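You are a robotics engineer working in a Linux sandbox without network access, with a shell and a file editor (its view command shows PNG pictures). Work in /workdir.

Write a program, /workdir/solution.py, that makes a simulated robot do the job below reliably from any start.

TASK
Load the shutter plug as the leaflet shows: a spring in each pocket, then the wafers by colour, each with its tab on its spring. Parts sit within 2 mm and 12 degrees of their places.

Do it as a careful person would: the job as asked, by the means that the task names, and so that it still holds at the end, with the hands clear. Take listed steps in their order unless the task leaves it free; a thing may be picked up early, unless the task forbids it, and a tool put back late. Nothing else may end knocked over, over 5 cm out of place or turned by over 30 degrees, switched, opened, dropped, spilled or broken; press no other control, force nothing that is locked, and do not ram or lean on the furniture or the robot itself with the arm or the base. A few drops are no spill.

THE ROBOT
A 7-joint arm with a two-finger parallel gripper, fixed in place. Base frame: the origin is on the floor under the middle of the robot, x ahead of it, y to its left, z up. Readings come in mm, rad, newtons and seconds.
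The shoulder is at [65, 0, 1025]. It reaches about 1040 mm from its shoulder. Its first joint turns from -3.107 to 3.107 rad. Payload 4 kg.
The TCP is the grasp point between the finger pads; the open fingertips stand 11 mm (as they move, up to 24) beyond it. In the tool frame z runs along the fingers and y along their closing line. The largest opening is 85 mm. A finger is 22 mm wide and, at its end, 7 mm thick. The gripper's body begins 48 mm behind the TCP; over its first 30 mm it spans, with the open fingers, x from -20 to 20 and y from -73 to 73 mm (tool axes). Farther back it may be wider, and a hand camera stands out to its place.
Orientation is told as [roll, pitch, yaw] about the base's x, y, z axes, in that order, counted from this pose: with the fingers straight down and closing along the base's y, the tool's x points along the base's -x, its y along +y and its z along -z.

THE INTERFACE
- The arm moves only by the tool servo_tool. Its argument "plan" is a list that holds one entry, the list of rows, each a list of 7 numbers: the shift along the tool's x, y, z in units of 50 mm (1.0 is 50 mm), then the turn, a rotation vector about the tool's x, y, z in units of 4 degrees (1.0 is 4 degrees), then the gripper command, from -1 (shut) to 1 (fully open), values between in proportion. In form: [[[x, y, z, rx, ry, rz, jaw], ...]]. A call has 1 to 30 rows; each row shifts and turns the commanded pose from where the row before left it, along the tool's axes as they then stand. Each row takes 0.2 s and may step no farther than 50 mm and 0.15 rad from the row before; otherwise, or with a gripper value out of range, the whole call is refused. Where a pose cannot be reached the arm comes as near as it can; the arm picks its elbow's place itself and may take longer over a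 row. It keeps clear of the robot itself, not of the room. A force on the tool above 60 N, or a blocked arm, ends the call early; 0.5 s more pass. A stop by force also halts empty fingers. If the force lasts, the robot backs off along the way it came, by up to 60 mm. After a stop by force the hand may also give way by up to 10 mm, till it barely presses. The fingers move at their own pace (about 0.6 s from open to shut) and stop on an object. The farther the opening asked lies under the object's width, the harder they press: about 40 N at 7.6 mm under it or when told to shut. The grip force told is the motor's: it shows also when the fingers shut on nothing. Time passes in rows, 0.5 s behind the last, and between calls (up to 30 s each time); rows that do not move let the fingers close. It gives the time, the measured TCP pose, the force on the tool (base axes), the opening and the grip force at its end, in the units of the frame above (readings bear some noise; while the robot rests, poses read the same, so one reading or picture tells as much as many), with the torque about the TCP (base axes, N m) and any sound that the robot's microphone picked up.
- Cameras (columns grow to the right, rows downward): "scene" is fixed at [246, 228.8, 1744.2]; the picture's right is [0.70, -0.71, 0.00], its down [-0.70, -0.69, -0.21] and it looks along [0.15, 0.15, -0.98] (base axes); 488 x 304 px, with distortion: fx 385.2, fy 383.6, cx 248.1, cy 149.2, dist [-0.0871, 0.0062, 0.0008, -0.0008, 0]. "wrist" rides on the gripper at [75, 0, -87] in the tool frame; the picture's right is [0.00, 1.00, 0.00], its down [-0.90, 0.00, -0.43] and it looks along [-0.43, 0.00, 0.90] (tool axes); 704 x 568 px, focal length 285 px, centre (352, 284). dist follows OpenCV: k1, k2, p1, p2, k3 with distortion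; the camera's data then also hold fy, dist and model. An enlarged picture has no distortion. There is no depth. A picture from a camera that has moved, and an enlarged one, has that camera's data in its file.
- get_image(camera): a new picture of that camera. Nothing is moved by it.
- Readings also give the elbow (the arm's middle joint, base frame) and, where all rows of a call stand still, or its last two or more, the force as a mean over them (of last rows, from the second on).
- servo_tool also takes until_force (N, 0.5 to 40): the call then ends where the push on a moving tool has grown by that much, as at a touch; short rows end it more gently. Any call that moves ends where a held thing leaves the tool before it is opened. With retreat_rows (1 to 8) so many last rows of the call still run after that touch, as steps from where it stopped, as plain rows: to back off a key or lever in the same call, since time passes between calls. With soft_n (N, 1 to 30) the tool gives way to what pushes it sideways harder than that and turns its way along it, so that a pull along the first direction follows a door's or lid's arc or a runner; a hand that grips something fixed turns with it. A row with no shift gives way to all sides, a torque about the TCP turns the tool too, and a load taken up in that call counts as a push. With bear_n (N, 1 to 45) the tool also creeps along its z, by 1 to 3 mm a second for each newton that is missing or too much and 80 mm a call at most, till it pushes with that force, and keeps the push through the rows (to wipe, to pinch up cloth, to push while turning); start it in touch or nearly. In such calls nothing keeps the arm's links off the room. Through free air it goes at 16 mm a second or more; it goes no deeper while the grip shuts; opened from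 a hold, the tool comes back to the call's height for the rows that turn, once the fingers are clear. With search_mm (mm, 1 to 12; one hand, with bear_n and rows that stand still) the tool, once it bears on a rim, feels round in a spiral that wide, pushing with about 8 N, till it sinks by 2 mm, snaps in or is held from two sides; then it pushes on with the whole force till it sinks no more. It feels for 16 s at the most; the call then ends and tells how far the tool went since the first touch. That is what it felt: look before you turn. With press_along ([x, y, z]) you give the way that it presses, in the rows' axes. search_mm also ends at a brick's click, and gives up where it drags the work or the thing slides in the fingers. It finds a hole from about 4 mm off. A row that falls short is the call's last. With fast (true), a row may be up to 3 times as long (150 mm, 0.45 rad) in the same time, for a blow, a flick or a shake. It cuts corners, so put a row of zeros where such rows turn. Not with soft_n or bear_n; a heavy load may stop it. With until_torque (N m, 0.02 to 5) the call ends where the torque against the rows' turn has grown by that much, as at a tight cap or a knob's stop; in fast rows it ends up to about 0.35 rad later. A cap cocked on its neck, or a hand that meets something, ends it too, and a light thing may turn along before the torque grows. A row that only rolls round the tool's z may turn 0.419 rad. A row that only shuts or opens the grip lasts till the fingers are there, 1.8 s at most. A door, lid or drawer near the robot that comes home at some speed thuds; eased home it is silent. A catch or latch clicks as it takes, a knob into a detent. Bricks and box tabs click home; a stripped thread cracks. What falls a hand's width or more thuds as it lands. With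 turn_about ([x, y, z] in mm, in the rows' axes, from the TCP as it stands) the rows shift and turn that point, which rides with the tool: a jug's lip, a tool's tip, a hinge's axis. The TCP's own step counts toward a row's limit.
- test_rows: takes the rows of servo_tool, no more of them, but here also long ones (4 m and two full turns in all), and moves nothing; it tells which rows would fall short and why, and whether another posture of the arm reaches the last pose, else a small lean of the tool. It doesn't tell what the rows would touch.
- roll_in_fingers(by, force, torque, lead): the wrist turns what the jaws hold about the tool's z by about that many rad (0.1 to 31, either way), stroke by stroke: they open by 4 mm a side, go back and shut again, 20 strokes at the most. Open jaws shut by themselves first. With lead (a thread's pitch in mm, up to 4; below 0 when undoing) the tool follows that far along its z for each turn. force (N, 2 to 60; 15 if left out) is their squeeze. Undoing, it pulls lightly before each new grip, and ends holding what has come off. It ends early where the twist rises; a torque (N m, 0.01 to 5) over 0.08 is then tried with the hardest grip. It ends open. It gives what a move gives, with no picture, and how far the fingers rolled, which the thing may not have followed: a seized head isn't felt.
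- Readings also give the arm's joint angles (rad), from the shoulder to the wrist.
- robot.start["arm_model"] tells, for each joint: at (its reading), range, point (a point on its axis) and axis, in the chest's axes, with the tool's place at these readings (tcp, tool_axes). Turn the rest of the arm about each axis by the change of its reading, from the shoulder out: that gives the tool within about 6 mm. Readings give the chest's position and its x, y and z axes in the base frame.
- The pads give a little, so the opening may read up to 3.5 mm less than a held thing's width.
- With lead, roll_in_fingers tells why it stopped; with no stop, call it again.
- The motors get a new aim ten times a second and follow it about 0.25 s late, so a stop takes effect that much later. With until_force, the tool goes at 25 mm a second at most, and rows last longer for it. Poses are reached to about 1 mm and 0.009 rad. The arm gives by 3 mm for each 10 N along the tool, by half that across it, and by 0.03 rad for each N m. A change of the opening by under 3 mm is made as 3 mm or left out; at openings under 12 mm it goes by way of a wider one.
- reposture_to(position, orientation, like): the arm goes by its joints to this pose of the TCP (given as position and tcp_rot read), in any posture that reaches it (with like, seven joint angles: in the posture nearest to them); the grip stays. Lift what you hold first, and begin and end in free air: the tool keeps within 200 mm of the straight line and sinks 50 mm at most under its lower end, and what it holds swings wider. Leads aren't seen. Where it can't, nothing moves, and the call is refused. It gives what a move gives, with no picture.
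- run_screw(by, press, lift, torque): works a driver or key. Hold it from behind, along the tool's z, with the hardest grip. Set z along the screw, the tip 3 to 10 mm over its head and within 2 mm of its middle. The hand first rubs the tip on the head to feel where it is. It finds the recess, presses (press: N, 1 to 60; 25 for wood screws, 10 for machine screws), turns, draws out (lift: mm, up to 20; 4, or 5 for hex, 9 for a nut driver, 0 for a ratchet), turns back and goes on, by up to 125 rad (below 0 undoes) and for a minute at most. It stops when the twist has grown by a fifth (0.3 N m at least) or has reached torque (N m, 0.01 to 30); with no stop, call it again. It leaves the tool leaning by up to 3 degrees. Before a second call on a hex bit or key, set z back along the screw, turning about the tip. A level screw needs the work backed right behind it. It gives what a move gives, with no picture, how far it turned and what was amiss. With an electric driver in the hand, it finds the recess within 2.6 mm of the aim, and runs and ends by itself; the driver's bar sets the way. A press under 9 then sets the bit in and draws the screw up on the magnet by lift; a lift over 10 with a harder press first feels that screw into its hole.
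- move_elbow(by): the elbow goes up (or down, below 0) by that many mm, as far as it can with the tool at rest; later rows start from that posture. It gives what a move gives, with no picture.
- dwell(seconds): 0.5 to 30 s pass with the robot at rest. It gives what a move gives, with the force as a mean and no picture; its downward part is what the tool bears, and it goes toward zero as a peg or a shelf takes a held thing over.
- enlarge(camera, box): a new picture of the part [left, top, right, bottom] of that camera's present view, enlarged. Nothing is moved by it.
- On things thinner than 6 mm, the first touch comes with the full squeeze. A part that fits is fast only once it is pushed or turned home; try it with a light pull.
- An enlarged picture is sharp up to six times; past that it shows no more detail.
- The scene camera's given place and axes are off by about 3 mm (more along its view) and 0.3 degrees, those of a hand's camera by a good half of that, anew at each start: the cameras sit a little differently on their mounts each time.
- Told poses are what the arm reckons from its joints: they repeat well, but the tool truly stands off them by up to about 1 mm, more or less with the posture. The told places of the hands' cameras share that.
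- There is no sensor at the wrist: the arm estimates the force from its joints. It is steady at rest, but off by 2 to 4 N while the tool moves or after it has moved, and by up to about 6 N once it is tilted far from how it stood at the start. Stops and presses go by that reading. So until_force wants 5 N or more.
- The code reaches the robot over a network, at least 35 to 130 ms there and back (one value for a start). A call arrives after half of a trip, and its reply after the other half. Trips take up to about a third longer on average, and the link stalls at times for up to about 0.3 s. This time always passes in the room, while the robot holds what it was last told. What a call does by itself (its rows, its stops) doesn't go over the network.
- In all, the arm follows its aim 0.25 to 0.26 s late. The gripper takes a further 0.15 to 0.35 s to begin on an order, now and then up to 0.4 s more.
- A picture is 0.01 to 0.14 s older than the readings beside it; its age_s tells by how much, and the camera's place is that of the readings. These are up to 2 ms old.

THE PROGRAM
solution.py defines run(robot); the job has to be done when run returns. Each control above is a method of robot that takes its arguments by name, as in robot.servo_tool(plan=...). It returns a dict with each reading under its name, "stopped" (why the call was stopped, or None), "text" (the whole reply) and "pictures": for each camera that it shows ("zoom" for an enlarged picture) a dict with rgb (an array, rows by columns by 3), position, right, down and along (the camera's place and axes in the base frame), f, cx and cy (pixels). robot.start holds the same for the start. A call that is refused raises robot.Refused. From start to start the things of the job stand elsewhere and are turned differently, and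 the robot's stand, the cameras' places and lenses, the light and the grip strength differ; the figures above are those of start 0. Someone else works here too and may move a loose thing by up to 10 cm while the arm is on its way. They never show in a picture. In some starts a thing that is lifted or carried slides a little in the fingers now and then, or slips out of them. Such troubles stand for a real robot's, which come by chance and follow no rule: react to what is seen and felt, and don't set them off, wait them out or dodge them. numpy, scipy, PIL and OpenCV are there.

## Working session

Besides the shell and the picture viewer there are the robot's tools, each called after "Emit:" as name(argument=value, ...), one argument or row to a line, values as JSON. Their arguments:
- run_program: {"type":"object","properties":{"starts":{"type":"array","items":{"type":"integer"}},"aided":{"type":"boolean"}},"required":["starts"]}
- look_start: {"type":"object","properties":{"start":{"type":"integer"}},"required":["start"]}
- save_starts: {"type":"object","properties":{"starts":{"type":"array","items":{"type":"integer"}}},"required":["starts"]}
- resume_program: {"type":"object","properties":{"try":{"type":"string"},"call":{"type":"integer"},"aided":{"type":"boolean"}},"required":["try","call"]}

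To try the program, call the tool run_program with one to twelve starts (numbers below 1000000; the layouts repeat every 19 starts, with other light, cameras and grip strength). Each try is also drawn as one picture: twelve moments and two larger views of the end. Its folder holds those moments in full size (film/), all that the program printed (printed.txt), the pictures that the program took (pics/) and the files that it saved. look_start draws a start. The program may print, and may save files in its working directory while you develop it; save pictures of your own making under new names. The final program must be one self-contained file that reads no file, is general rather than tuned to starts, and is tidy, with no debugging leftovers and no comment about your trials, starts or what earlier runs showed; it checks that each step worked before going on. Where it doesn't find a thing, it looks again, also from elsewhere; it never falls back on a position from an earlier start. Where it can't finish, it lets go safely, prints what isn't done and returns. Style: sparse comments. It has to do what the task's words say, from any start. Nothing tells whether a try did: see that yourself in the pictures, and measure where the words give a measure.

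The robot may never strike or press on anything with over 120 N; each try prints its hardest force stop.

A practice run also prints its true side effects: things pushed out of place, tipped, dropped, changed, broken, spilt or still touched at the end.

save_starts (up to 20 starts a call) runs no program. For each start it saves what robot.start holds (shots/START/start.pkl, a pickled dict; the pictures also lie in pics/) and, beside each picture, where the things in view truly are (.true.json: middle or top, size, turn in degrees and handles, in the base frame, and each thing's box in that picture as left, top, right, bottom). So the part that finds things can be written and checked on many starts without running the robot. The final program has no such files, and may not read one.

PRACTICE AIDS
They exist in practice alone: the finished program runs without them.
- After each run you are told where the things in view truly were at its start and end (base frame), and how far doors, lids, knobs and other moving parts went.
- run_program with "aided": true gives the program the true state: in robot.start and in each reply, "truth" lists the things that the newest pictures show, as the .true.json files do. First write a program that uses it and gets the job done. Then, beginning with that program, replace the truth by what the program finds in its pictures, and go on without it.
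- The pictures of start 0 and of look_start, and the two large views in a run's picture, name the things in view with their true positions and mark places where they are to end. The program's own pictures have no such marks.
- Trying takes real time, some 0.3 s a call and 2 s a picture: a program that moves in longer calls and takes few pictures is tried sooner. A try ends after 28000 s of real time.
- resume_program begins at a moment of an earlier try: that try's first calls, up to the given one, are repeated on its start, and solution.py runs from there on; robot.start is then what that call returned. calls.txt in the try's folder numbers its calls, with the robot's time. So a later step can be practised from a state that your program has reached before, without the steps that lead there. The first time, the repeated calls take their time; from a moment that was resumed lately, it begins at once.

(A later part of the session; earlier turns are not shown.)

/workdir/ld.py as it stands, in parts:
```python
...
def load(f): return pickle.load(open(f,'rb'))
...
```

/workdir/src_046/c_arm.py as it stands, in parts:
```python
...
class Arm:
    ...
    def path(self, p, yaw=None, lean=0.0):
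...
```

```bash
cd /workdir && sed -n 620,900p src/d_job.py
```

```text
        plans = []
        for yaw, x, (u, v) in product(range(0, 360, 15), (0, 8, -8), ((1, 0), (-1, 0), (0, 1), (0, -1))):
            R = down(yaw)
            if self.can_work(top, yaw):
                clear = min(room(top + (pad + [s * u - x, s * v, 0]) @ R.T, 2.5) for s in (0, 10, 20))
                gain = sum(room(body + R @ [s * u, s * v, 0], 10) for s in (4, 10, 20))
                plans.append((20 * clear + gain - abs(x) / 4 + self.chance.uniform(0, self.misses), clear, yaw, x, u, v))
        _, clear, yaw, x, u, v = max(plans)
        log('drag', clear, yaw, x, down(yaw) @ [u, v, 0] @ rz(self.yaw))  #D
        if clear < 1.5:
            raise Missed('the fingers have no room at the wafer')
        arm.jaw = -1.0
        self.move(top + 30 * UP, [x, 0, TIP], yaw)
        arm.align([x, 0, TIP], top + 12 * UP)
        arm.touch((0, 0, 2), 20)
        tag('drag'); arm.look(top, 160)  #D
        if arm.at([0, 0, TIP])[2] > body[:, 2].max() + 2.5:
            raise Missed('something is in the way of the fingers')
        arm.shift(0, 0, 1)
        for _ in range(4):
            if arm.shift(5 * u, 5 * v, 0, 2) @ [u, v, 0] > 2.5:
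                break
        tag('drag'); arm.look(top, 160)  #D
        arm.shift(0, 0, -15, 5)
        return top + down(yaw) @ [12 * u, 12 * v, 0]

    def regrip_flat(self, middle, side):
        """Lays a wafer that is held flat on the cradle's plate, its top overhanging, and takes it anew aslant.

        Its top lies toward that side of the tool's x. Gives its lower end's place in the tool.
        """
        arm, along = self.arm, rz(self.yaw)[:, 0]
        on_edge = [middle + side * (11 - OVERHANG), 0, TIP]
        self.move(self.ledge + 14 * UP, on_edge, self.yaw + 90 - 90 * side)
        arm.align(on_edge, self.ledge + 6 * UP)
        arm.touch((0, 0, 2), 12)
        log('laid', (arm.at(on_edge) - self.ledge) @ rz(self.yaw), arm.gap)  #D
        foot = arm.at(on_edge) + (22 - OVERHANG) * along + UP
        arm.grip(22)
        tag('prop'); arm.look(self.ledge, 160)  #D
        on_edge = [9.5 - OVERHANG, 0, TIP]
        self.move(self.ledge + 14 * UP, on_edge, self.yaw, LEAN - 92)
        arm.align(on_edge, self.ledge + 6 * UP)
        arm.touch((1, 0, 2), 12)
        tag('prop'); arm.look(self.ledge, 160)  #D
        arm.grip(9)
        log('regrip', (arm.at(on_edge) - self.ledge) @ rz(self.yaw), arm.gap)  #D
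        tag('prop'); arm.look(self.ledge, 160)  #D
        self.check_hold(14.0, 1.5)
        foot = arm.R.T @ (foot - arm.p) * [1, 0, 1]
        arm.shift(-4, 0, -10)
        return foot

    def shift_wafer(self, things, body, turn, place, heading):
        """Brings a loose wafer one step nearer to standing free; gives its new place."""
        arm = self.arm
        depth, tips, width, yaw, pinch = self.best_wafer_grip(things, body, turn)
        log('shift', depth, tips - body.mean(0), width, yaw, pinch)  #D
        if depth < 0.8:
            return self.drag_wafer(things, body)
        self.reach_round(body, tips, width, yaw)
        top, body, middle = turn[:, 1] @ arm.R, (body - arm.p) @ arm.R, self.held[0]
        if pinch == 2:
            arm.grip(0)
        holds = 1.2 < arm.gap < width + 2 if pinch == 2 else arm.pinch(width)
        tilt = np.degrees(np.arctan2(top[0], -top[2]))
        log('flat held', arm.gap, arm.at([0, 0, TIP]) - tips, 'tilt', tilt, middle)  #D
        if not holds or arm.shift(0, 0, -8)[2] < -5:
            arm.grip(arm.gap + 10)
            raise Missed('the fingers do not hold the wafer')
        if pinch == 0 and abs(arm.gap - 14) < 1 and abs(abs(tilt) - 90) < 10 and abs(middle) < 6:
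            foot, lean = self.regrip_flat(middle, np.sign(tilt)), LEAN
        else:
            lean = min(tilt, LEAN) if -35 < tilt < (110 if pinch else 50) else LEAN if abs(tilt) > 135 else 0
            lean *= pinch != 1
            up = down(heading, lean)[2]
            lowest = min((body @ up).min(), CORNER @ up, CORNER * [-1, 1, 1] @ up)
            foot = (body.mean(0) + up * (lowest - body.mean(0) @ up)) * [1, 0, 1]
        self.set_down(place, foot, heading, lean)
        return place

    def loose_wafer(self, spot, slot):
        """(top, direction of the tab) once the slot's wafer at this spot stands ready to be taken, or None."""
        free = None
        for _ in range(10):
            self.arm.unwind()
            found = self.sight_wafer(np.append(spot[:2], self.bench + 15), 12, [CODE[slot]])
            if found is None:
                if free:
                    self.survey(spot)
                return None
            things, body, turn = found
            self.spots = []
            if turn[2, 1] > 0.985:
                if self.grip_from_above(things, body, bearing(-side_of(slot) * turn[:, 0]), 4, True)[0] > WAFER_GRIP:
                    return (body - WAFER @ turn.T)[0] + 11 * turn[:, 1], turn[:, 0]
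            free = free or self.free_place()
            spot = self.shift_wafer(things, body, turn, *free)
        raise Missed('the wafer does not stand up')

    def clear_plug(self):
        """Takes away a wafer that lies on the plug or its cradle; False if there is none."""
        found = self.sight_wafer(self.place(3, 0, 0), 36, CODE, self.plug[2] - 3)
        if found:
            self.spots.insert(0, self.shift_wafer(*found, *self.free_place()))
        return bool(found)

    def fetch_wafer(self, slot):
        """Takes up the slot's wafer by its faces; gives the place of its lower end in the tool."""
        arm, offset = self.arm, np.array([4.0, 0, TIP - WAFER_GRIP])
        found, stale = None, self.rack is not None
        while found is None:
            loose = bool(self.spots)
            if loose:
                self.dismissed.append(self.spots.pop(0))
                found = self.loose_wafer(self.dismissed[-1], slot)
            else:
                found = self.racked_wafer(CODE[slot])
                if found or self.spots:
                    continue
                if stale:
                    self.rack, stale = None, False
                else:
                    self.survey_on(f'{CODE[slot]} wafer')
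        self.dismissed = []
        top, tab = found
        self.move(top + (WAFER_GRIP + 9) * UP, offset, bearing(-side_of(slot) * tab))
        if loose: tag('lpre'); arm.look(top); log('ltop', top)  #D
        if not loose:
            tag('pre')  #D
            seen, share = wafer_from_side(arm.look(top), top, arm.R, 45)
            log('side', (seen - top) @ arm.R, share)  #D
            if share < 0.5 or np.linalg.norm(seen - top) > 3.5:
                self.askew.append(top)
                raise Missed('the wafer is not where it was')
            top = seen
        arm.align(offset, top + (WAFER_GRIP + 4) * UP)
        if not arm.lower(7, WAFER_GRIP - 3):
            raise Missed('something is in the way of the fingers')
        held = self.held = arm.R.T @ (top - 22 * UP - arm.p) * [1, 0, 1]
        arm.grip(0)
        log('held', held, arm.gap)  #D
        self.check_hold(2.0)
        arm.shift(0, 0, -15, 3, 0)
        return held

    def seat_wafer(self, slot, held):
        """Sets the wafer's end into its slot, as far as the fingers clear the others, and lets it down."""
        arm = self.arm
        goal = lambda: self.place((slot - 2.5) * PITCH, -0.17 - 0.28 * side_of(slot), 17.5)
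        self.move(goal() + 8 * UP, held, self.yaw - 90)
        self.check_hold(2.0)
        tag('wheld')  #D
        self.follow_plug(arm.look(self.place((slot - 2.5) * PITCH, 0, 10)))
        for across, along in ((0, 0), (0.6, 0), (-0.6, 0), (0, 0.5), (0, -0.5), (1.2, 0), (-1.2, 0)):
            arm.align(held + [across, along, 0], goal())
            log('slot', slot, across, along, (arm.at(held) - self.plug) @ rz(self.yaw))  #D
            if arm.lower(*np.diff(np.round(np.linspace(0, self.tips_over_seat() - 2, 6)))):
                log('release', (arm.at(held) - self.plug) @ rz(self.yaw), self.tips_over_seat())  #D
                arm.shift(0, 0, -2)
                tag('wrel'); arm.look(self.place((slot - 2.5) * PITCH, 0, 10))  #D
                arm.grip(AJAR)
                arm.shift(0, 0, -14, 4)
                return self.press_down(slot)
            log('blocked at', (arm.at(held) - self.plug) @ rz(self.yaw))  #D
            if arm.at(held)[2] < self.plug[2] + 7:
                # It stands on the spring, which a stroke toward the pocket sets upright.
                arm.stroke(2 * side_of(slot))
            arm.shift(0, 0, -round(goal()[2] - arm.at(held)[2] + 2))
            tag('wblock'); arm.look(self.place((slot - 2.5) * PITCH, 0, 10))  #D
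            self.check_hold(2.0)
        raise Missed('the wafer does not go into its slot')

    def seat_of(self, slot):
        return self.place((slot - 2.5) * PITCH, 0, WAFER_SEAT)

    def tips_over_seat(self):
        return self.arm.at([0, 0, TIP])[2] - self.plug[2] - WAFER_SEAT

    def press_down(self, slot):
        """Brings the shut fingertips down to where a seated wafer's top is, in case it has stuck on its way."""
        arm = self.arm
        tag('wcheck'); arm.look(arm.at([4, 0, 40]))  #D
        arm.grip(0)
        for _ in range(3):
            way = round(self.tips_over_seat() - 0.3)
            if way < 1 or arm.lower(*[3] * (way // 3), *[1] * (way % 3)):
                break
            log('stuck', self.tips_over_seat())  #D
            # Drawing its top toward the tab levers its foot off the pocket's floor.
            arm.stroke(3 * side_of(slot))
        log('pressed', self.tips_over_seat())  #D
        stuck = self.tips_over_seat() > 1.6
        arm.shift(0, 0, -20, 5, 0)
        if stuck:
            return self.pull_wafer(self.seat_of(slot), self.yaw)
        self.seated.add(slot)
        self.open = [other for other in self.open if other != slot]

    def pull_wafer(self, top, yaw):
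        """Takes a wafer that is not right out of its slot, in the plug or the rack, and sets it on the bench."""
        arm, offset = self.arm, np.array([0, 0, TIP])
        place, heading = self.free_place()
        arm.grip(9)
        self.move(top + 26 * UP, offset, yaw - 90)
        arm.align(offset, top + 20 * UP)
        arm.touch((0, 0, 2), 40)
        self.held = offset + [0, 0, 20]
        arm.grip(0)
        log('pulled', arm.gap, arm.at(offset) - top)  #D
        self.check_hold(2.0)
        arm.shift(0, 0, -30, 3, 0)
        self.set_down(place, self.held, heading)
        self.spots.insert(0, place)

    def next_wafer(self):
        """Loads one more wafer, or takes out one that is wrong; False when all are in or a spring is missing."""
        tag('slots')  #D
        view, plug, yaw = self.inspect(self.yaw - 90)
        states = slot_states(view, plug, yaw, plug_grey(view, plug, yaw))
        log('tabs', states)  #D
        self.open = [slot for slot in range(6) if states[slot] is None]
        self.seated -= set(self.open)
        odd = any(states[slot] != ((CODE[slot], True) if slot in self.seated else None) for slot in range(6))
        if odd and self.clear_plug():
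            return True
        for slot in range(6):
            if states[slot] not in (None, (CODE[slot], True)):
                self.pull_wafer(self.seat_of(slot), self.yaw)
                return True
            if states[slot] and slot not in self.seated:
                self.move(self.seat_of(slot) + 19 * UP, [4, 0, TIP], self.yaw - 90)
                self.press_down(slot)
                return True
        self.empty = [slot for slot, state in pocket_states(view, plug, yaw, self.open).items() if state == 'empty']
        if self.empty or not self.open:
            return False
        self.seat_wafer(self.open[0], self.fetch_wafer(self.open[0]))
        return True

    def work(self):
        self.repeat(self.get_bearings)
        self.repeat(self.next_spring)
        self.repeat(lambda: self.measure_plug(self.yaw - 90, 20))
        for _ in range(3):
            self.search_for(patches, 16, tiles_round(100, -60))
            self.repeat(self.next_wafer)
            if not self.empty:
                self.move(self.place(0, 0, 40), [10, 0, TIP], self.yaw); tag('end'); self.arm.look(self.place(0, 0, 10))  #D
                return
            self.search_for(glints, 10, tiles_round(0, -60))
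            self.repeat(self.next_spring)
        raise Unfinished('the springs do not stay in')

    def withdraw(self):
        """Leaves the hand empty and well above the bench."""
        for step in (self.let_go, lambda: self.arm.rise(READY[2])):
            try:
                step()
            except (Missed, ValueError, self.robot.Refused) as problem:
                print('While withdrawing:', problem)


def run(robot):
    job = Job(robot)
    try:
        job.work()
        print('Done: six springs and six wafers are in.')
    except Exception as problem:
        if not isinstance(problem, Unfinished): traceback.print_exc(file=sys.stdout)  #D
        springs = [slot + 1 for slot in sorted(job.empty)]
        wafers = [slot + 1 for slot in range(6) if slot not in job.seated]
        print(f'Not done ({problem}). Counted from the blue end, springs {springs} and wafers {wafers} are not in.')
    job.withdraw()
```

```bash
cd /workdir && cat src/c_arm.py src/z_dev.py build.sh; grep -n "def blue_spots" -A40 src/b_see.py
```

```text
SHOULDER, HAND, REACH = np.array([65.0, 0, 1025]), 309.5, 722.0
NEAREST, READY = 275.0, [380, 300, 1040]


def azimuth(point):
    return bearing(point - [60, 0, 0])


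def bearing(direction):
    return np.degrees(np.arctan2(direction[1], direction[0]))


def stretch(p, R):
    """How far the wrist is from the shoulder, with the tool at this pose."""
    return np.linalg.norm(p - HAND * R[:, 2] - SHOULDER)


def within_reach(p, R, reach=REACH):
    """The place p, drawn in toward the robot as far as the arm needs."""
    wrist = p - HAND * R[:, 2] - SHOULDER
    excess = np.hypot(*wrist[:2]) - np.sqrt(reach ** 2 - wrist[2] ** 2)
    return p - max(excess, 0) * unit(wrist * [1, 1, 0])


def jaw_for(gap):
    return gap / 42.5 - 1


class Missed(Exception):
    """A step did not work; it may be tried again."""


class Arm:
    """Moves the tool, keeps track of the commanded pose and takes pictures."""

    def __init__(self, robot):
        self.robot, self.mount, self.jaw = robot, CAM_AT, 1.0
        self.read(robot.start, sync=True)
        self.wide = robot.get_image(camera='wrist')['pictures']['wrist']

    def read(self, reply, sync=False):
        self.reply, self.gap = reply, reply['finger_gap']
        self.p = np.array(reply['position'], float)
        self.R = Rot.from_euler('xyz', reply['tcp_rot']).as_matrix() @ FLIP
        if sync or reply['stopped']:
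            self.aim_p, self.aim_R = self.p.copy(), self.R.copy()

    def at(self, offset):
        return self.p + self.R @ np.asarray(offset, float)

    def yaw(self):
        return np.degrees(np.arctan2(-self.aim_R[0, 1], self.aim_R[1, 1]))

    def row(self, shift=(0, 0, 0), turn=(0, 0, 0)):
        shift, turn = np.round(shift, 1), np.round(turn, 1)
        self.aim_p = self.aim_p + self.aim_R @ shift
        self.aim_R = self.aim_R @ Rot.from_rotvec(turn, degrees=True).as_matrix()
        return [float(v) for v in (*(shift / 50), *(turn / 4), self.jaw)]

    def send(self, rows, hold=2):
        rows = rows + [self.row()] * hold
        for k in range(0, len(rows), 30):
            self.read(self.robot.servo_tool(plan=[rows[k:k + 30]]))
            if self.reply['stopped']:
                raise Missed(self.reply['stopped'])

    def path(self, p, yaw=None, lean=0.0):
        p0, R0 = self.aim_p, self.aim_R
        turn, tilt = 0.0, np.zeros(3)
        if yaw is not None:
            # Turn the way round that keeps the last joint in its range.
            wrist = np.degrees(self.reply['joint angles'][6]) - 180 + azimuth(p0)
            now = wrist + wrap(self.yaw() - wrist)
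            turn = azimuth(p) - 180 + wrap(yaw - azimuth(p) + 180) - now
            tilt = Rot.from_matrix(R0.T @ down(now, lean)).as_rotvec(degrees=True)
        count = int(np.ceil(max(1, np.linalg.norm(p - p0) / 45, np.hypot(turn, np.linalg.norm(tilt)) / 8)))
        rows = []
        for f in np.arange(1, count + 1) / count:
            R = rz(turn * f) @ R0 @ Rot.from_rotvec(tilt * f, degrees=True).as_matrix()
            rows.append(self.row(self.aim_R.T @ (p0 + (p - p0) * f - self.aim_p),
                                 Rot.from_matrix(self.aim_R.T @ R).as_rotvec(degrees=True)))
        return rows

    def go(self, p, yaw=None, lean=0.0, over=None):
        """Moves through free air: straight, or up, across at no less than the height over, and down."""
        p, rows = np.asarray(p, float), []
        if over is not None:
            top = max(over, min(p[2], over + 170))
            if top - self.aim_p[2] > 2:
                rows += self.path(within_reach(np.append(self.aim_p[:2], top), self.aim_R)) + [self.row()]
            if top - p[2] > 2:
                above = within_reach(np.append(p[:2], top), down(yaw, lean))
                self.send(rows + self.path(above, yaw, lean))
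                rows = []
                if self.astray():
                    self.send([], 5)
                if self.astray():
                    log('astray above', self.p, self.aim_p, self.reply['joint angles'], self.reply['contact_force'])  #D
                    self.read(self.reply, sync=True)
                    self.go(above, yaw, lean)
                yaw = None
        for _ in range(3):
            self.send(rows + self.path(p, yaw, lean), 2)
            rows = []
            if self.astray():
                self.send([], 5)
            pressing = np.linalg.norm(self.reply['contact_force']) > 10
            if self.astray(): log('astray', self.p, self.aim_p, self.reply['joint angles'], self.reply['contact_force'])  #D
            if self.astray(4 if pressing else 12):
                if pressing:
                    self.send(self.path(self.p))
                self.read(self.reply, sync=True)
                raise Missed('the arm did not get there')
            off = self.R.T @ (self.p - self.aim_p)
            twist = Rot.from_matrix(self.aim_R.T @ self.R).as_rotvec()
            self.aim_p = self.aim_p + self.R @ (off - off.clip(-0.5, 0.5))
            self.aim_R = self.aim_R @ Rot.from_rotvec(twist - twist.clip(-0.0045, 0.0045)).as_matrix()
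            if np.linalg.norm(self.p - p) < 1.6:
                break
        if np.linalg.norm(self.p - p) > 4:
            raise Missed('the arm did not get there')

    def astray(self, slack=4):
        twist = Rot.from_matrix(self.aim_R.T @ self.R).magnitude()
        return np.linalg.norm(self.p - self.aim_p) > slack or twist > 0.03

    def shift(self, x, y, z, step=3, hold=2):
        """A slow move by whole millimetres along the tool's axes; gives how far it fell short."""
        before, way = self.p, np.array([x, y, z], float)
        count = int(np.ceil(abs(way).max() / step))
        marks = np.round(way * np.arange(count + 1)[:, None] / count)
        self.send([self.row(d) for d in np.diff(marks, axis=0)], hold)
        return way - self.R.T @ (self.p - before)

    def align(self, offset, goal):
        """Brings a point of the tool to the goal, level with it to a tenth of a millimetre.

        The motors take whole millimetres, so the rest is made by a short rise with the tool tilted.
        """
        before = self.p
        self.send([self.row((0.5, 0.5, 0.5))], 3)
        rows = [self.row(np.where(self.R.T @ (self.p - before) > 0.5, 0.2, -0.2))]
        for _ in range(3):
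            miss = self.R.T @ (goal - self.at(offset))
            if not rows and abs(miss[:2]).max() < 0.25 and abs(miss[2]) < 0.75:
                break
            whole = np.round(miss)
            tilt = np.round(2 * np.degrees((miss - whole)[:2] / 10)) / 2
            turn = np.array([tilt[1], -tilt[0], 0])
            rows += [self.row((0, 0, -4)), self.row(turn=turn), self.row((0, 0, -10)), self.row(turn=-turn),
                     self.row(whole * [1, 1, 0]), self.row((0, 0, 10)), self.row((0, 0, 4 + whole[2]))]
            self.send(rows, 3)
            rows = []
        self.aim_p = self.p.copy()

    def lower(self, *steps):
        """Goes on along the fingers step by step; False as soon as something holds the tool up."""
        short = 0.0
        for step in steps:
            short += self.shift(0, 0, step)[2]
            log('lower', step, round(short, 1), self.p, self.reply['contact_force'])  #D
            if short > 1.3:
                return False
        return True

    def touch(self, step, most, needed=True):
        """Goes on by equal steps, most mm at most, till something holds the tool up; it stays in light touch."""
        short, length = 0.0, np.linalg.norm(step)
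        for _ in range(int(most / length)):
            short += self.shift(*step) @ step / length
            log('touch', round(short, 1), self.p, self.reply['contact_force'])  #D
            if short > 1.2:
                return self.send([self.row(-np.round(np.multiply(step, (short - 1.2) / length)))])
        if needed:
            raise Missed('nothing was touched')

    def stroke(self, way):
        """Draws what the tool bears on that far along the tool's x, lifts off and comes back."""
        self.shift(way, 0, 0, 1)
        self.shift(0, 0, -7, 4)
        self.shift(-way, 0, 0)

    def rise(self, z):
        """Goes up toward this height, as far as the arm can."""
        self.send(self.path(within_reach(np.append(self.aim_p[:2], max(self.p[2], z)), self.aim_R, REACH + 10)), 4)
        self.read(self.reply, sync=self.astray())

    def unwind(self):
        """Brings the elbow back up if it has swung to the side."""
        if abs(self.reply['joint angles'][2]) > 0.7:
            self.rise(READY[2])
            if self.p[2] < READY[2] - 150:
                raise Missed('the arm does not rise')
            try:
                self.read(self.robot.reposture_to(position=READY, orientation=[0, 0, -1.57],
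                                                  like=[0.75, 0.3, 0, 1.5, 0, 1.35, 0.8]), sync=True)
            except self.robot.Refused:
                pass

    def grip(self, gap):
        self.jaw = jaw_for(gap)
        self.send([], 6)

    def pinch(self, width):
        """Shuts the fingers in steps, from about this width on, till they squeeze lightly; False if they never do."""
        for gap in np.arange(max(width - 3.5, 7), 6.5, -3.5):
            self.grip(gap)
            if self.gap > gap + 1.2:
                return self.gap < width + 2
        return False

    def look(self, point=None, width=118):
        """A picture from the hand camera; with a point, enlarged round it."""
        if point is None:
            pic = self.robot.get_image(camera='wrist')['pictures']['wrist']
        else:
            pic = self.zoom(self.R.T @ (point - self.p), width)
        return View(pic, self.at(self.mount), self.R @ CAM_AXES)

    def zoom(self, offset, width):
        size = np.array(self.wide['rgb'].shape[1::-1])
        box = np.round(width * size / size[0])
        corner = np.clip(np.round(View(self.wide, self.mount, CAM_AXES).px(offset) - box / 2), 0, size - box)
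        reply = self.robot.enlarge(camera='wrist', box=[int(v) for v in (*corner, *(corner + box))])
        return reply['pictures']['zoom']


import sys, pickle, traceback, time
_tag = ['v']; _n = [0]
def tag(t, n=1): _tag[:] = [t] * n + ['v']
def log(*a): print(*a)
_zoom, _look, _run = Arm.zoom, Arm.look, run
def _look2(self, *a, **k):
    v = _look(self, *a, **k); _n[0] += 1
    name = _tag.pop(0) if _tag[0] != 'v' else sys._getframe(1).f_code.co_name
    name = f'v{_n[0]:03d}_{name}'
    cv2.imwrite(name + '.png', v.rgb[..., ::-1].astype(np.uint8))
    pickle.dump(dict(f=v.f[0], cx=v.c[0] + .5, cy=v.c[1] + .5, at=v.at, axes=v.axes, p=self.p, R=self.R, mount=self.mount, gap=self.gap), open(name + '.pkl', 'wb'))
    print(f'      [{name} t={self.reply["t"]}]')
    return v
Arm.look = _look2
_read = Arm.read
def _read2(self, reply, sync=False):
    _read(self, reply, sync)
    if reply['stopped']: print('   STOP', reply['t'], reply['stopped'], reply['position'], reply['finger_gap'])
Arm.read = _read2
def run(robot):
    out = sys.stdout; sys.stdout = open('log.txt', 'w', buffering=1); np.set_printoptions(suppress=True, precision=2, linewidth=200, legacy='1.25')
    t0 = time.time()
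    try: _run(robot)
    except Exception: traceback.print_exc(file=sys.stdout); out.write('CRASH\n')
    print('real time', time.time() - t0); sys.stdout = out
#!/bin/bash
cd /workdir
if [ "$1" = final ]; then cat src/a_head.py src/b_see.py src/c_arm.py src/d_job.py | grep -v '#D$' > solution.py
else cat src/a_head.py src/b_see.py src/c_arm.py src/d_job.py $1 src/z_dev.py > solution.py; fi
python3 -m py_compile solution.py && wc -l solution.py
77:def blue_spots(view, bench):
78-    """Places that may be the plug's blue end, the nearest to the robot first."""
79-    flat = Map(view, np.append(view.at[:2], bench + 45), 0, 450, 1.5)
80-    blue = (warmth(flat.rgb) < -0.55) & (flat.rgb[..., 2] > 45) & flat.seen
81-    count, _, stats, cells = cv2.connectedComponentsWithStats(blue.astype(np.uint8))
82-    spots = [flat.place(cells[k]) for k in range(1, count) if 40 < stats[k, cv2.CC_STAT_AREA] * flat.res ** 2 < 600]
83-    return sorted(spots, key=np.linalg.norm)
84-
85-
86-def slid_by(view, plug, yaw):
87-    """How far the plug has slid along its axis, told by the rim of its blue end; None if that is not seen."""
88-    flat = Map(view, plug + PLUG_R * UP, yaw, (45, 2), 0.1)
89-    blue = np.flatnonzero(((warmth(flat.rgb) < -0.55) & flat.seen).mean(0) > 0.5)
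90-    return (blue[-1] - flat.mid[0]) * flat.res + 22.7 if len(blue) > 10 else None
91-
92-
93-def slot_pattern(x, y):
94-    holes = np.zeros(x.shape, bool)
95-    for slot in range(6):
96-        dx = x - (slot - 2.5) * PITCH
97-        holes |= (abs(dx) < 1.3) & (abs(y) < 6) | (np.hypot(dx, y - side_of(slot) * POCKET_Y) < 2.3)
98-    return contrast(holes, (abs(x) < 21) & (abs(y) < 10.5))
99-
100-
101-def plug_grey(view, plug, yaw):
102-    return np.median(Map(view, plug + 9 * UP, yaw, (20, 9), 0.3).rgb.reshape(-1, 3), axis=0)
103-
104-
105-def rough_plug(view, ring):
106-    """Centre and yaw of the slot pattern beside the blue end."""
107-    flat = Map(view, ring, 0, 60, 0.4)
108-    _, cell, yaw = best_turn(-np.log(flat.grey + 12), slot_pattern, range(0, 180, 3), 24, flat.res,
109-                             abs(flat.away(ring) - 26) < 10)
110-    centre = flat.place(cell)
111-    if (centre - ring) @ rz(yaw)[:, 0] < 0:
112-        yaw -= 180
113-    return centre - 9 * UP, yaw
114-
115-
116-class Wood:
117-    """Tells the bench top from the things on it by its colour."""
```

```bash
cd /workdir && cat > t_cam.py <<'E'
import pickle, glob, json, numpy as np, os
np.set_printoptions(suppress=True, precision=2, linewidth=200)
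ds = sorted(glob.glob('shots/*'), key=lambda d: int(d.split('/')[-1]))
for d in ds:
    s = pickle.load(open(d + '/start.pkl', 'rb'))
    sc = s['pictures']['scene']
    tr = []
    for c in ('scene', 'wrist'):
        f = d + f'/pics/000_{c}.true.json'
        if os.path.exists(f):
            t = json.load(open(f)); tr.append(t)
    if d == ds[0]: print(json.dumps(tr[0])[:1500]); print(s.keys(), sc.keys())
    break
E
python3 t_cam.py
```

```text
{"time_s": 0.0, "things": []}
dict_keys(['stopped', 'text', 't', 'position', 'tcp_rot', 'contact_force', 'wrist_torque', 'finger_gap', 'grasp_force', 'joint angles', 'elbow', 'chest position', 'chest axes', 'pictures', 'arm_model']) dict_keys(['position', 'right', 'down', 'along', 'f', 'cx', 'cy', 'fy', 'dist', 'model', 'age_s', 'rgb'])
```

```bash
cd /workdir && cat > t_cam.py <<'E'
import pickle, glob, json, numpy as np, os, cv2
np.set_printoptions(suppress=True, precision=2, linewidth=200)
ds = sorted(glob.glob('shots/*'), key=lambda d: int(d.split('/')[-1]))
ims=[]
for d in ds:
    s = pickle.load(open(d + '/start.pkl', 'rb'))
    sc = s['pictures']['scene']
    names = {}
    for c in ('scene', 'wrist'):
        f = d + f'/pics/000_{c}.true.json'
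        if os.path.exists(f):
            t = json.load(open(f)); names[c] = len(t['things'])
    p, a = np.array(sc['position']), np.array(sc['along'])
    hit = p + a * (740 - p[2]) / a[2]
    print(d, int(d.split('/')[-1]) % 19, p.round(), a, 'hit', hit.round(), 'tool', s['position'], s['tcp_rot'], names)
    im = sc['rgb'].copy(); im = cv2.resize(im, (244, 152)); cv2.putText(im, d.split('/')[-1], (2, 14), 0, 0.5, (255, 0, 0), 1); ims.append(im)
while len(ims) % 8: ims.append(ims[0] * 0)
cv2.imwrite('m.png', np.vstack([np.hstack(ims[k:k + 8]) for k in range(0, len(ims), 8)])[..., ::-1])
E
python3 t_cam.py
```

```text
shots/0 0 [ 246.  229. 1744.] [ 0.15  0.15 -0.98] hit [399. 380. 740.] tool [46.4, 373.8, 1092.8] [0.002, 0.0, 0.0] {'scene': 0, 'wrist': 0}
shots/1 1 [ 333.  157. 1734.] [ 0.05  0.15 -0.99] hit [383. 303. 740.] tool [243.3, 390.2, 1019.3] [0.0, 0.0, 0.0] {'scene': 7, 'wrist': 7}
shots/2 2 [ 339.  221. 1781.] [ 0.16  0.2  -0.97] hit [508. 441. 740.] tool [463.6, 10.2, 1114.1] [0.002, -0.002, -0.002] {'scene': 4, 'wrist': 4}
shots/3 3 [ 109.  269. 1662.] [ 0.37  0.06 -0.93] hit [479. 327. 740.] tool [150.7, 434.7, 1010.8] [0.002, 0.0, 0.0] {'scene': 6, 'wrist': 6}
shots/4 4 [ 164.  157. 1672.] [ 0.19  0.2  -0.96] hit [344. 347. 740.] tool [149.6, 434.7, 1077.6] [0.0, 0.0, 0.0] {'scene': 2, 'wrist': 2}
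shots/5 5 [ 451.  298. 1704.] [ 0.04  0.22 -0.97] hit [492. 519. 740.] tool [481.2, 252.6, 1032.9] [0.0, -0.002, -0.002] {'scene': 11, 'wrist': 11}
shots/6 6 [ 410.    6. 1714.] [ 0.1   0.29 -0.95] hit [510. 305. 740.] tool [186.2, 420.5, 1063.4] [0.0, 0.0, 0.0] {'scene': 3, 'wrist': 3}
shots/7 7 [ 298.  123. 1736.] [ 0.1   0.23 -0.97] hit [397. 361. 740.] tool [101.2, 440.5, 1079.2] [0.002, 0.0, 0.0] {'scene': 7, 'wrist': 7}
shots/8 8 [ 129.  107. 1998.] [ 0.23  0.3  -0.92] hit [449. 514. 740.] tool [143.3, 347.6, 1114.9] [0.0, 0.0, 0.0] {'scene': 1, 'wrist': 1}
shots/9 9 [ 198.  300. 1724.] [ 0.22  0.13 -0.97] hit [427. 437. 740.] tool [51.8, 372.7, 1094.3] [0.0, 0.0, -0.002] {'scene': 2, 'wrist': 2}
shots/10 10 [ 164.   62. 1670.] [ 0.28  0.31 -0.91] hit [449. 381. 740.] tool [115.7, 357.5, 1088.1] [0.0, -0.002, 0.0] {'scene': 2, 'wrist': 2}
shots/11 11 [ 134.  249. 1735.] [ 0.27  0.08 -0.96] hit [409. 329. 740.] tool [86.0, 366.5, 1084.1] [0.001, 0.0, 0.002] {'scene': 2, 'wrist': 2}
shots/12 12 [ 304.   64. 1702.] [ 0.11  0.28 -0.95] hit [419. 341. 740.] tool [256.0, 382.1, 1075.4] [0.0, 0.0, 0.0] {'scene': 2, 'wrist': 2}
shots/13 13 [ 200.   47. 1684.] [ 0.23  0.32 -0.92] hit [440. 375. 740.] tool [240.2, 401.8, 1060.4] [-0.002, 0.0, 0.0] {'scene': 8, 'wrist': 8}
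shots/14 14 [ 359.  125. 1694.] [-0.02  0.2  -0.98] hit [341. 322. 740.] tool [215.3, 406.3, 1048.6] [-0.002, 0.0, 0.001] {'scene': 4, 'wrist': 4}
shots/15 15 [ 128.  235. 1706.] [ 0.23  0.02 -0.97] hit [352. 257. 740.] tool [452.9, 78.8, 1112.7] [0.0, 0.0, 0.0] {'scene': 5, 'wrist': 5}
shots/16 16 [-165.  509. 1486.] [ 0.72 -0.07 -0.69] hit [611. 438. 740.] tool [446.8, 309.7, 1039.3] [0.0, 0.0, 0.0] {'scene': 12, 'wrist': 12}
shots/17 17 [ 308.  347. 1732.] [ 0.18  0.14 -0.97] hit [487. 493. 740.] tool [395.9, 233.5, 1107.8] [0.0, 0.0, 0.0] {'scene': 5, 'wrist': 5}
shots/18 18 [ 174.  275. 1733.] [ 0.29  0.12 -0.95] hit [473. 397. 740.] tool [515.9, 55.7, 1040.1] [0.0, 0.0, 0.0] {'scene': 6, 'wrist': 6}
shots/137 4 [-168.  881. 1048.] [ 0.63 -0.75 -0.19] hit [ 857. -341.  740.] tool [423.2, 180.8, 1057.5] [0.0, 0.0, 0.0] {'scene': 12, 'wrist': 12}
shots/300 15 [ 290.  -22. 1681.] [ 0.02  0.33 -0.94] hit [305. 311. 740.] tool [261.7, 377.3, 1048.1] [-0.002, 0.002, -0.002] {'scene': 8, 'wrist': 8}
shots/301 16 [-249.  838. 1069.] [ 0.85 -0.48 -0.22] hit [1011.  117.  740.] tool [395.9, 290.7, 1067.5] [0.0, 0.0, 0.0] {'scene': 11, 'wrist': 11}
shots/302 17 [ 175.  364. 1702.] [ 0.36  0.05 -0.93] hit [552. 413. 740.] tool [428.9, 122.6, 1070.9] [0.0, 0.0, 0.0] {'scene': 5, 'wrist': 5}
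shots/303 18 [ 390.  110. 1730.] [-0.    0.37 -0.93] hit [388. 502. 740.] tool [453.3, 77.2, 1113.3] [0.0, 0.0, 0.0] {'scene': 2, 'wrist': 2}
shots/304 0 [  98.  294. 1683.] [ 0.37  0.09 -0.93] hit [470. 381. 740.] tool [447.8, 103.1, 1088.7] [0.0, 0.0, 0.0] {'scene': 1, 'wrist': 1}
shots/305 1 [ 310.  180. 1737.] [ 0.08  0.16 -0.98] hit [394. 347. 740.] tool [444.1, 30.6, 1060.6] [0.0, 0.002, 0.0] {'scene': 8, 'wrist': 8}
shots/306 2 [ 388.  196. 1741.] [ 0.09  0.21 -0.97] hit [476. 413. 740.] tool [186.8, 401.4, 1069.6] [0.0, 0.0, 0.0] {'scene': 2, 'wrist': 2}
shots/307 3 [ 437. -214. 1515.] [-0.05  0.68 -0.73] hit [385. 500. 740.] tool [343.4, 305.8, 1052.4] [0.0, 0.0, 0.0] {'scene': 10, 'wrist': 10}
shots/308 4 [-112.  527. 1525.] [ 0.57 -0.27 -0.78] hit [459. 252. 740.] tool [375.5, 265.5, 1080.4] [0.0, 0.0, 0.0] {'scene': 10, 'wrist': 10}
shots/309 5 [ 550.   94. 1648.] [-0.07  0.35 -0.93] hit [485. 439. 740.] tool [445.6, 113.1, 1015.2] [0.0, 0.0, 0.0] {'scene': 6, 'wrist': 6}
shots/310 6 [ 539.   63. 1721.] [-0.01  0.24 -0.97] hit [530. 306. 740.] tool [357.4, 310.4, 1028.4] [0.0, 0.0, 0.0] {'scene': 7, 'wrist': 7}
shots/311 7 [ 192.  248. 1738.] [ 0.21  0.16 -0.96] hit [411. 412. 740.] tool [411.9, 204.6, 1098.9] [0.002, 0.0, -0.002] {'scene': 4, 'wrist': 4}
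shots/312 8 [ 197.  449. 1712.] [ 0.17  0.09 -0.98] hit [361. 535. 740.] tool [350.1, 276.3, 1109.6] [0.0, -0.002, 0.0] {'scene': 6, 'wrist': 6}
shots/313 9 [ 372.  147. 1697.] [-0.01  0.31 -0.95] hit [360. 460. 740.] tool [259.8, 351.2, 1112.3] [0.0, 0.0, 0.0] {'scene': 7, 'wrist': 7}
shots/314 10 [ 187.  241. 1707.] [ 0.22  0.09 -0.97] hit [405. 334. 740.] tool [443.1, 122.4, 1102.3] [0.0, 0.0, 0.0] {'scene': 4, 'wrist': 4}
shots/315 11 [ 242. -270. 1512.] [ 0.13  0.68 -0.72] hit [383. 460. 740.] tool [289.3, 333.8, 1020.4] [0.0, 0.0, 0.0] {'scene': 7, 'wrist': 7}
shots/316 12 [ 330.  -37. 1697.] [ 0.1   0.45 -0.89] hit [435. 451. 740.] tool [474.6, -69.8, 1059.8] [0.0, 0.002, 0.0] {'scene': 3, 'wrist': 3}
shots/317 13 [ 471. -160. 1582.] [-0.16  0.57 -0.81] hit [303. 430. 740.] tool [419.3, 276.7, 1068.8] [0.0, 0.0, 0.0] {'scene': 9, 'wrist': 9}
shots/318 14 [ 330.   18. 1660.] [ 0.    0.33 -0.94] hit [333. 344. 740.] tool [322.2, 327.6, 1035.5] [0.0, 0.0, 0.0] {'scene': 10, 'wrist': 10}
shots/319 15 [  33.  375. 1663.] [ 0.35 -0.12 -0.93] hit [379. 252. 740.] tool [444.1, 312.9, 1070.4] [0.0, -0.002, 0.0] {'scene': 11, 'wrist': 11}
shots/320 16 [ 274.  257. 1720.] [ 0.17  0.17 -0.97] hit [447. 430. 740.] tool [114.4, 445.6, 1049.0] [0.0, 0.0, -0.002] {'scene': 4, 'wrist': 4}
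shots/321 17 [ 454. -265. 1417.] [ 0.05  0.8  -0.6 ] hit [509. 643. 740.] tool [359.7, 286.3, 1020.9] [0.0, 0.0, 0.0] {'scene': 9, 'wrist': 9}
shots/322 18 [ 286.  308. 1727.] [ 0.08  0.17 -0.98] hit [364. 480. 740.] tool [413.4, 200.5, 1059.5] [-0.002, 0.0, 0.0] {'scene': 8, 'wrist': 8}
shots/323 0 [ 132.  350. 1699.] [ 0.31  0.02 -0.95] hit [447. 369. 740.] tool [424.5, 176.5, 1054.4] [0.0, 0.0, 0.0] {'scene': 6, 'wrist': 6}
shots/324 1 [ 322.  170. 1736.] [ 0.06  0.14 -0.99] hit [380. 312. 740.] tool [191.3, 418.7, 1006.6] [0.0, 0.0, 0.002] {'scene': 7, 'wrist': 7}
shots/325 2 [ 536.  142. 1736.] [ 0.05  0.26 -0.96] hit [587. 413. 740.] tool [335.2, 315.6, 1091.0] [0.0, 0.0, -0.002] {'scene': 2, 'wrist': 2}
shots/326 3 [ 346.  176. 1711.] [ 0.05  0.19 -0.98] hit [393. 364. 740.] tool [220.0, 404.0, 1023.8] [0.0, 0.0, 0.0] {'scene': 7, 'wrist': 7}
shots/327 4 [ 256.   88. 1669.] [ 0.03  0.27 -0.96] hit [287. 346. 740.] tool [234.1, 396.1, 1034.1] [0.002, -0.001, 0.002] {'scene': 5, 'wrist': 5}
shots/328 5 [ 184.  288. 1729.] [ 0.35  0.01 -0.94] hit [551. 300. 740.] tool [460.0, -11.5, 1083.4] [0.0, -0.002, -0.002] {'scene': 4, 'wrist': 4}
shots/329 6 [ 232.  309. 1762.] [ 0.32 -0.05 -0.95] hit [573. 255. 740.] tool [106.5, 360.7, 1090.1] [0.0, 0.0, 0.0] {'scene': 4, 'wrist': 4}
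shots/330 7 [ 318.  135. 1739.] [ 0.06  0.21 -0.97] hit [379. 355. 740.] tool [89.7, 417.7, 1044.3] [0.0, 0.0, 0.0] {'scene': 7, 'wrist': 7}
shots/331 8 [ 300.  261. 1736.] [ 0.06  0.25 -0.97] hit [366. 518. 740.] tool [537.5, 79.8, 1013.9] [0.0, 0.0, 0.0] {'scene': 9, 'wrist': 9}
shots/332 9 [ 105.  330. 1695.] [ 0.33  0.1  -0.94] hit [438. 426. 740.] tool [434.7, 330.1, 1066.7] [0.0, 0.0, 0.0] {'scene': 10, 'wrist': 10}
shots/333 10 [ 160.  141. 1695.] [ 0.36  0.23 -0.9 ] hit [545. 387. 740.] tool [168.4, 447.4, 1059.9] [-0.002, 0.0, -0.002] {'scene': 8, 'wrist': 8}
shots/334 11 [ 136.  344. 1738.] [ 0.19 -0.03 -0.98] hit [328. 317. 740.] tool [462.7, 196.4, 1056.5] [0.0, 0.0, 0.0] {'scene': 9, 'wrist': 9}
shots/335 12 [ 360.  -14. 1681.] [ 0.04  0.35 -0.94] hit [405. 335. 740.] tool [250.1, 386.2, 1033.7] [0.002, 0.0, -0.005] {'scene': 3, 'wrist': 3}
shots/336 13 [ 464. -539. 1715.] [-0.12  0.72 -0.69] hit [299. 483. 740.] tool [311.8, 316.1, 1074.1] [0.002, 0.0, 0.002] {'scene': 6, 'wrist': 6}
shots/337 14 [  62.  302. 1668.] [ 0.33 -0.01 -0.94] hit [385. 288. 740.] tool [438.3, 137.4, 1100.8] [0.0, 0.002, 0.0] {'scene': 6, 'wrist': 6}
shots/338 15 [  94.  174. 1726.] [ 0.25  0.14 -0.96] hit [355. 323. 740.] tool [541.3, -51.3, 1008.3] [0.0, -0.002, 0.0] {'scene': 7, 'wrist': 7}
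shots/339 16 [ 372.  102. 1688.] [ 0.07  0.42 -0.9 ] hit [441. 543. 740.] tool [439.3, 94.5, 1115.6] [0.004, 0.002, -0.002] {'scene': 0, 'wrist': 0}
shots/340 17 [ 372.  188. 1719.] [ 0.19  0.24 -0.95] hit [573. 435. 740.] tool [270.9, 372.0, 1087.3] [0.0, 0.0, 0.0] {'scene': 6, 'wrist': 6}
shots/341 18 [  69.  345. 1717.] [ 0.36  0.03 -0.93] hit [446. 380. 740.] tool [456.3, 56.2, 1050.7] [0.0, 0.0, 0.0] {'scene': 5, 'wrist': 5}
shots/342 0 [ 175.  221. 1765.] [ 0.27  0.17 -0.95] hit [464. 402. 740.] tool [10.9, 376.5, 1109.2] [-0.002, -0.002, 0.004] {'scene': 0, 'wrist': 0}
shots/343 1 [ 620. -328. 1868.] [-0.17  0.56 -0.81] hit [381. 446. 740.] tool [58.4, 371.5, 1073.8] [0.0, 0.0, 0.0] {'scene': 1, 'wrist': 1}
shots/344 2 [ 276.  172. 1716.] [ 0.21  0.29 -0.93] hit [492. 478. 740.] tool [520.0, 158.0, 1085.9] [0.0, -0.002, 0.0] {'scene': 8, 'wrist': 8}
shots/345 3 [-220.  499. 1384.] [ 0.8  -0.2  -0.56] hit [694. 269. 740.] tool [395.6, 234.7, 1106.9] [0.002, -0.002, 0.0] {'scene': 7, 'wrist': 7}
shots/346 4 [ 210.  125. 1673.] [ 0.2   0.17 -0.96] hit [402. 294. 740.] tool [234.0, 396.3, 1016.6] [0.002, -0.002, -0.002] {'scene': 4, 'wrist': 4}
shots/347 5 [ 214.  403. 1769.] [ 0.29 -0.01 -0.96] hit [528. 390. 740.] tool [76.6, 368.5, 1097.5] [0.0, 0.0, 0.0] {'scene': 0, 'wrist': 0}
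shots/348 6 [ 201.  391. 1695.] [ 0.36 -0.14 -0.92] hit [577. 246. 740.] tool [459.4, 16.1, 1081.6] [0.0, 0.0, 0.0] {'scene': 5, 'wrist': 5}
shots/349 7 [ 380.  125. 1736.] [ 0.02  0.23 -0.97] hit [405. 362. 740.] tool [489.9, 136.0, 1064.1] [0.002, 0.0, -0.002] {'scene': 12, 'wrist': 12}
shots/350 8 [ 173.  402. 1704.] [ 0.22  0.05 -0.97] hit [394. 451. 740.] tool [452.9, 247.8, 1060.1] [0.0, 0.0, 0.0] {'scene': 10, 'wrist': 10}
shots/351 9 [  98.  415. 1698.] [ 0.33  0.   -0.95] hit [429. 419. 740.] tool [156.4, 342.2, 1100.0] [0.0, 0.0, -0.001] {'scene': 4, 'wrist': 4}
shots/352 10 [  79.  227. 1702.] [ 0.38  0.08 -0.92] hit [474. 308. 740.] tool [104.9, 447.4, 1065.7] [0.002, 0.0, 0.0] {'scene': 6, 'wrist': 6}
shots/353 11 [-191.  727. 1430.] [ 0.62 -0.45 -0.65] hit [469. 252. 740.] tool [283.7, 363.5, 1114.3] [0.0, 0.0, 0.0] {'scene': 7, 'wrist': 7}
shots/354 12 [ 257.  156. 1715.] [ 0.18  0.16 -0.97] hit [436. 315. 740.] tool [457.7, -42.5, 1051.0] [0.0, 0.0, -0.001] {'scene': 5, 'wrist': 5}
shots/355 13 [ 293.   12. 1684.] [ 0.04  0.35 -0.94] hit [338. 367. 740.] tool [306.5, 342.5, 1072.7] [0.0, 0.001, 0.002] {'scene': 8, 'wrist': 8}
shots/356 14 [  40.  200. 1651.] [ 0.38  0.11 -0.92] hit [415. 304. 740.] tool [382.6, 181.4, 1064.3] [0.002, -0.002, 0.0] {'scene': 10, 'wrist': 10}
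shots/357 15 [ 376. -426. 1349.] [-0.08  0.85 -0.53] hit [289. 550. 740.] tool [321.0, 329.2, 1024.9] [0.0, 0.0, 0.0] {'scene': 10, 'wrist': 10}
shots/358 16 [ 238.  288. 1717.] [ 0.19  0.18 -0.96] hit [433. 468. 740.] tool [385.3, 250.8, 1115.6] [0.002, 0.0, 0.0] {'scene': 2, 'wrist': 2}
```

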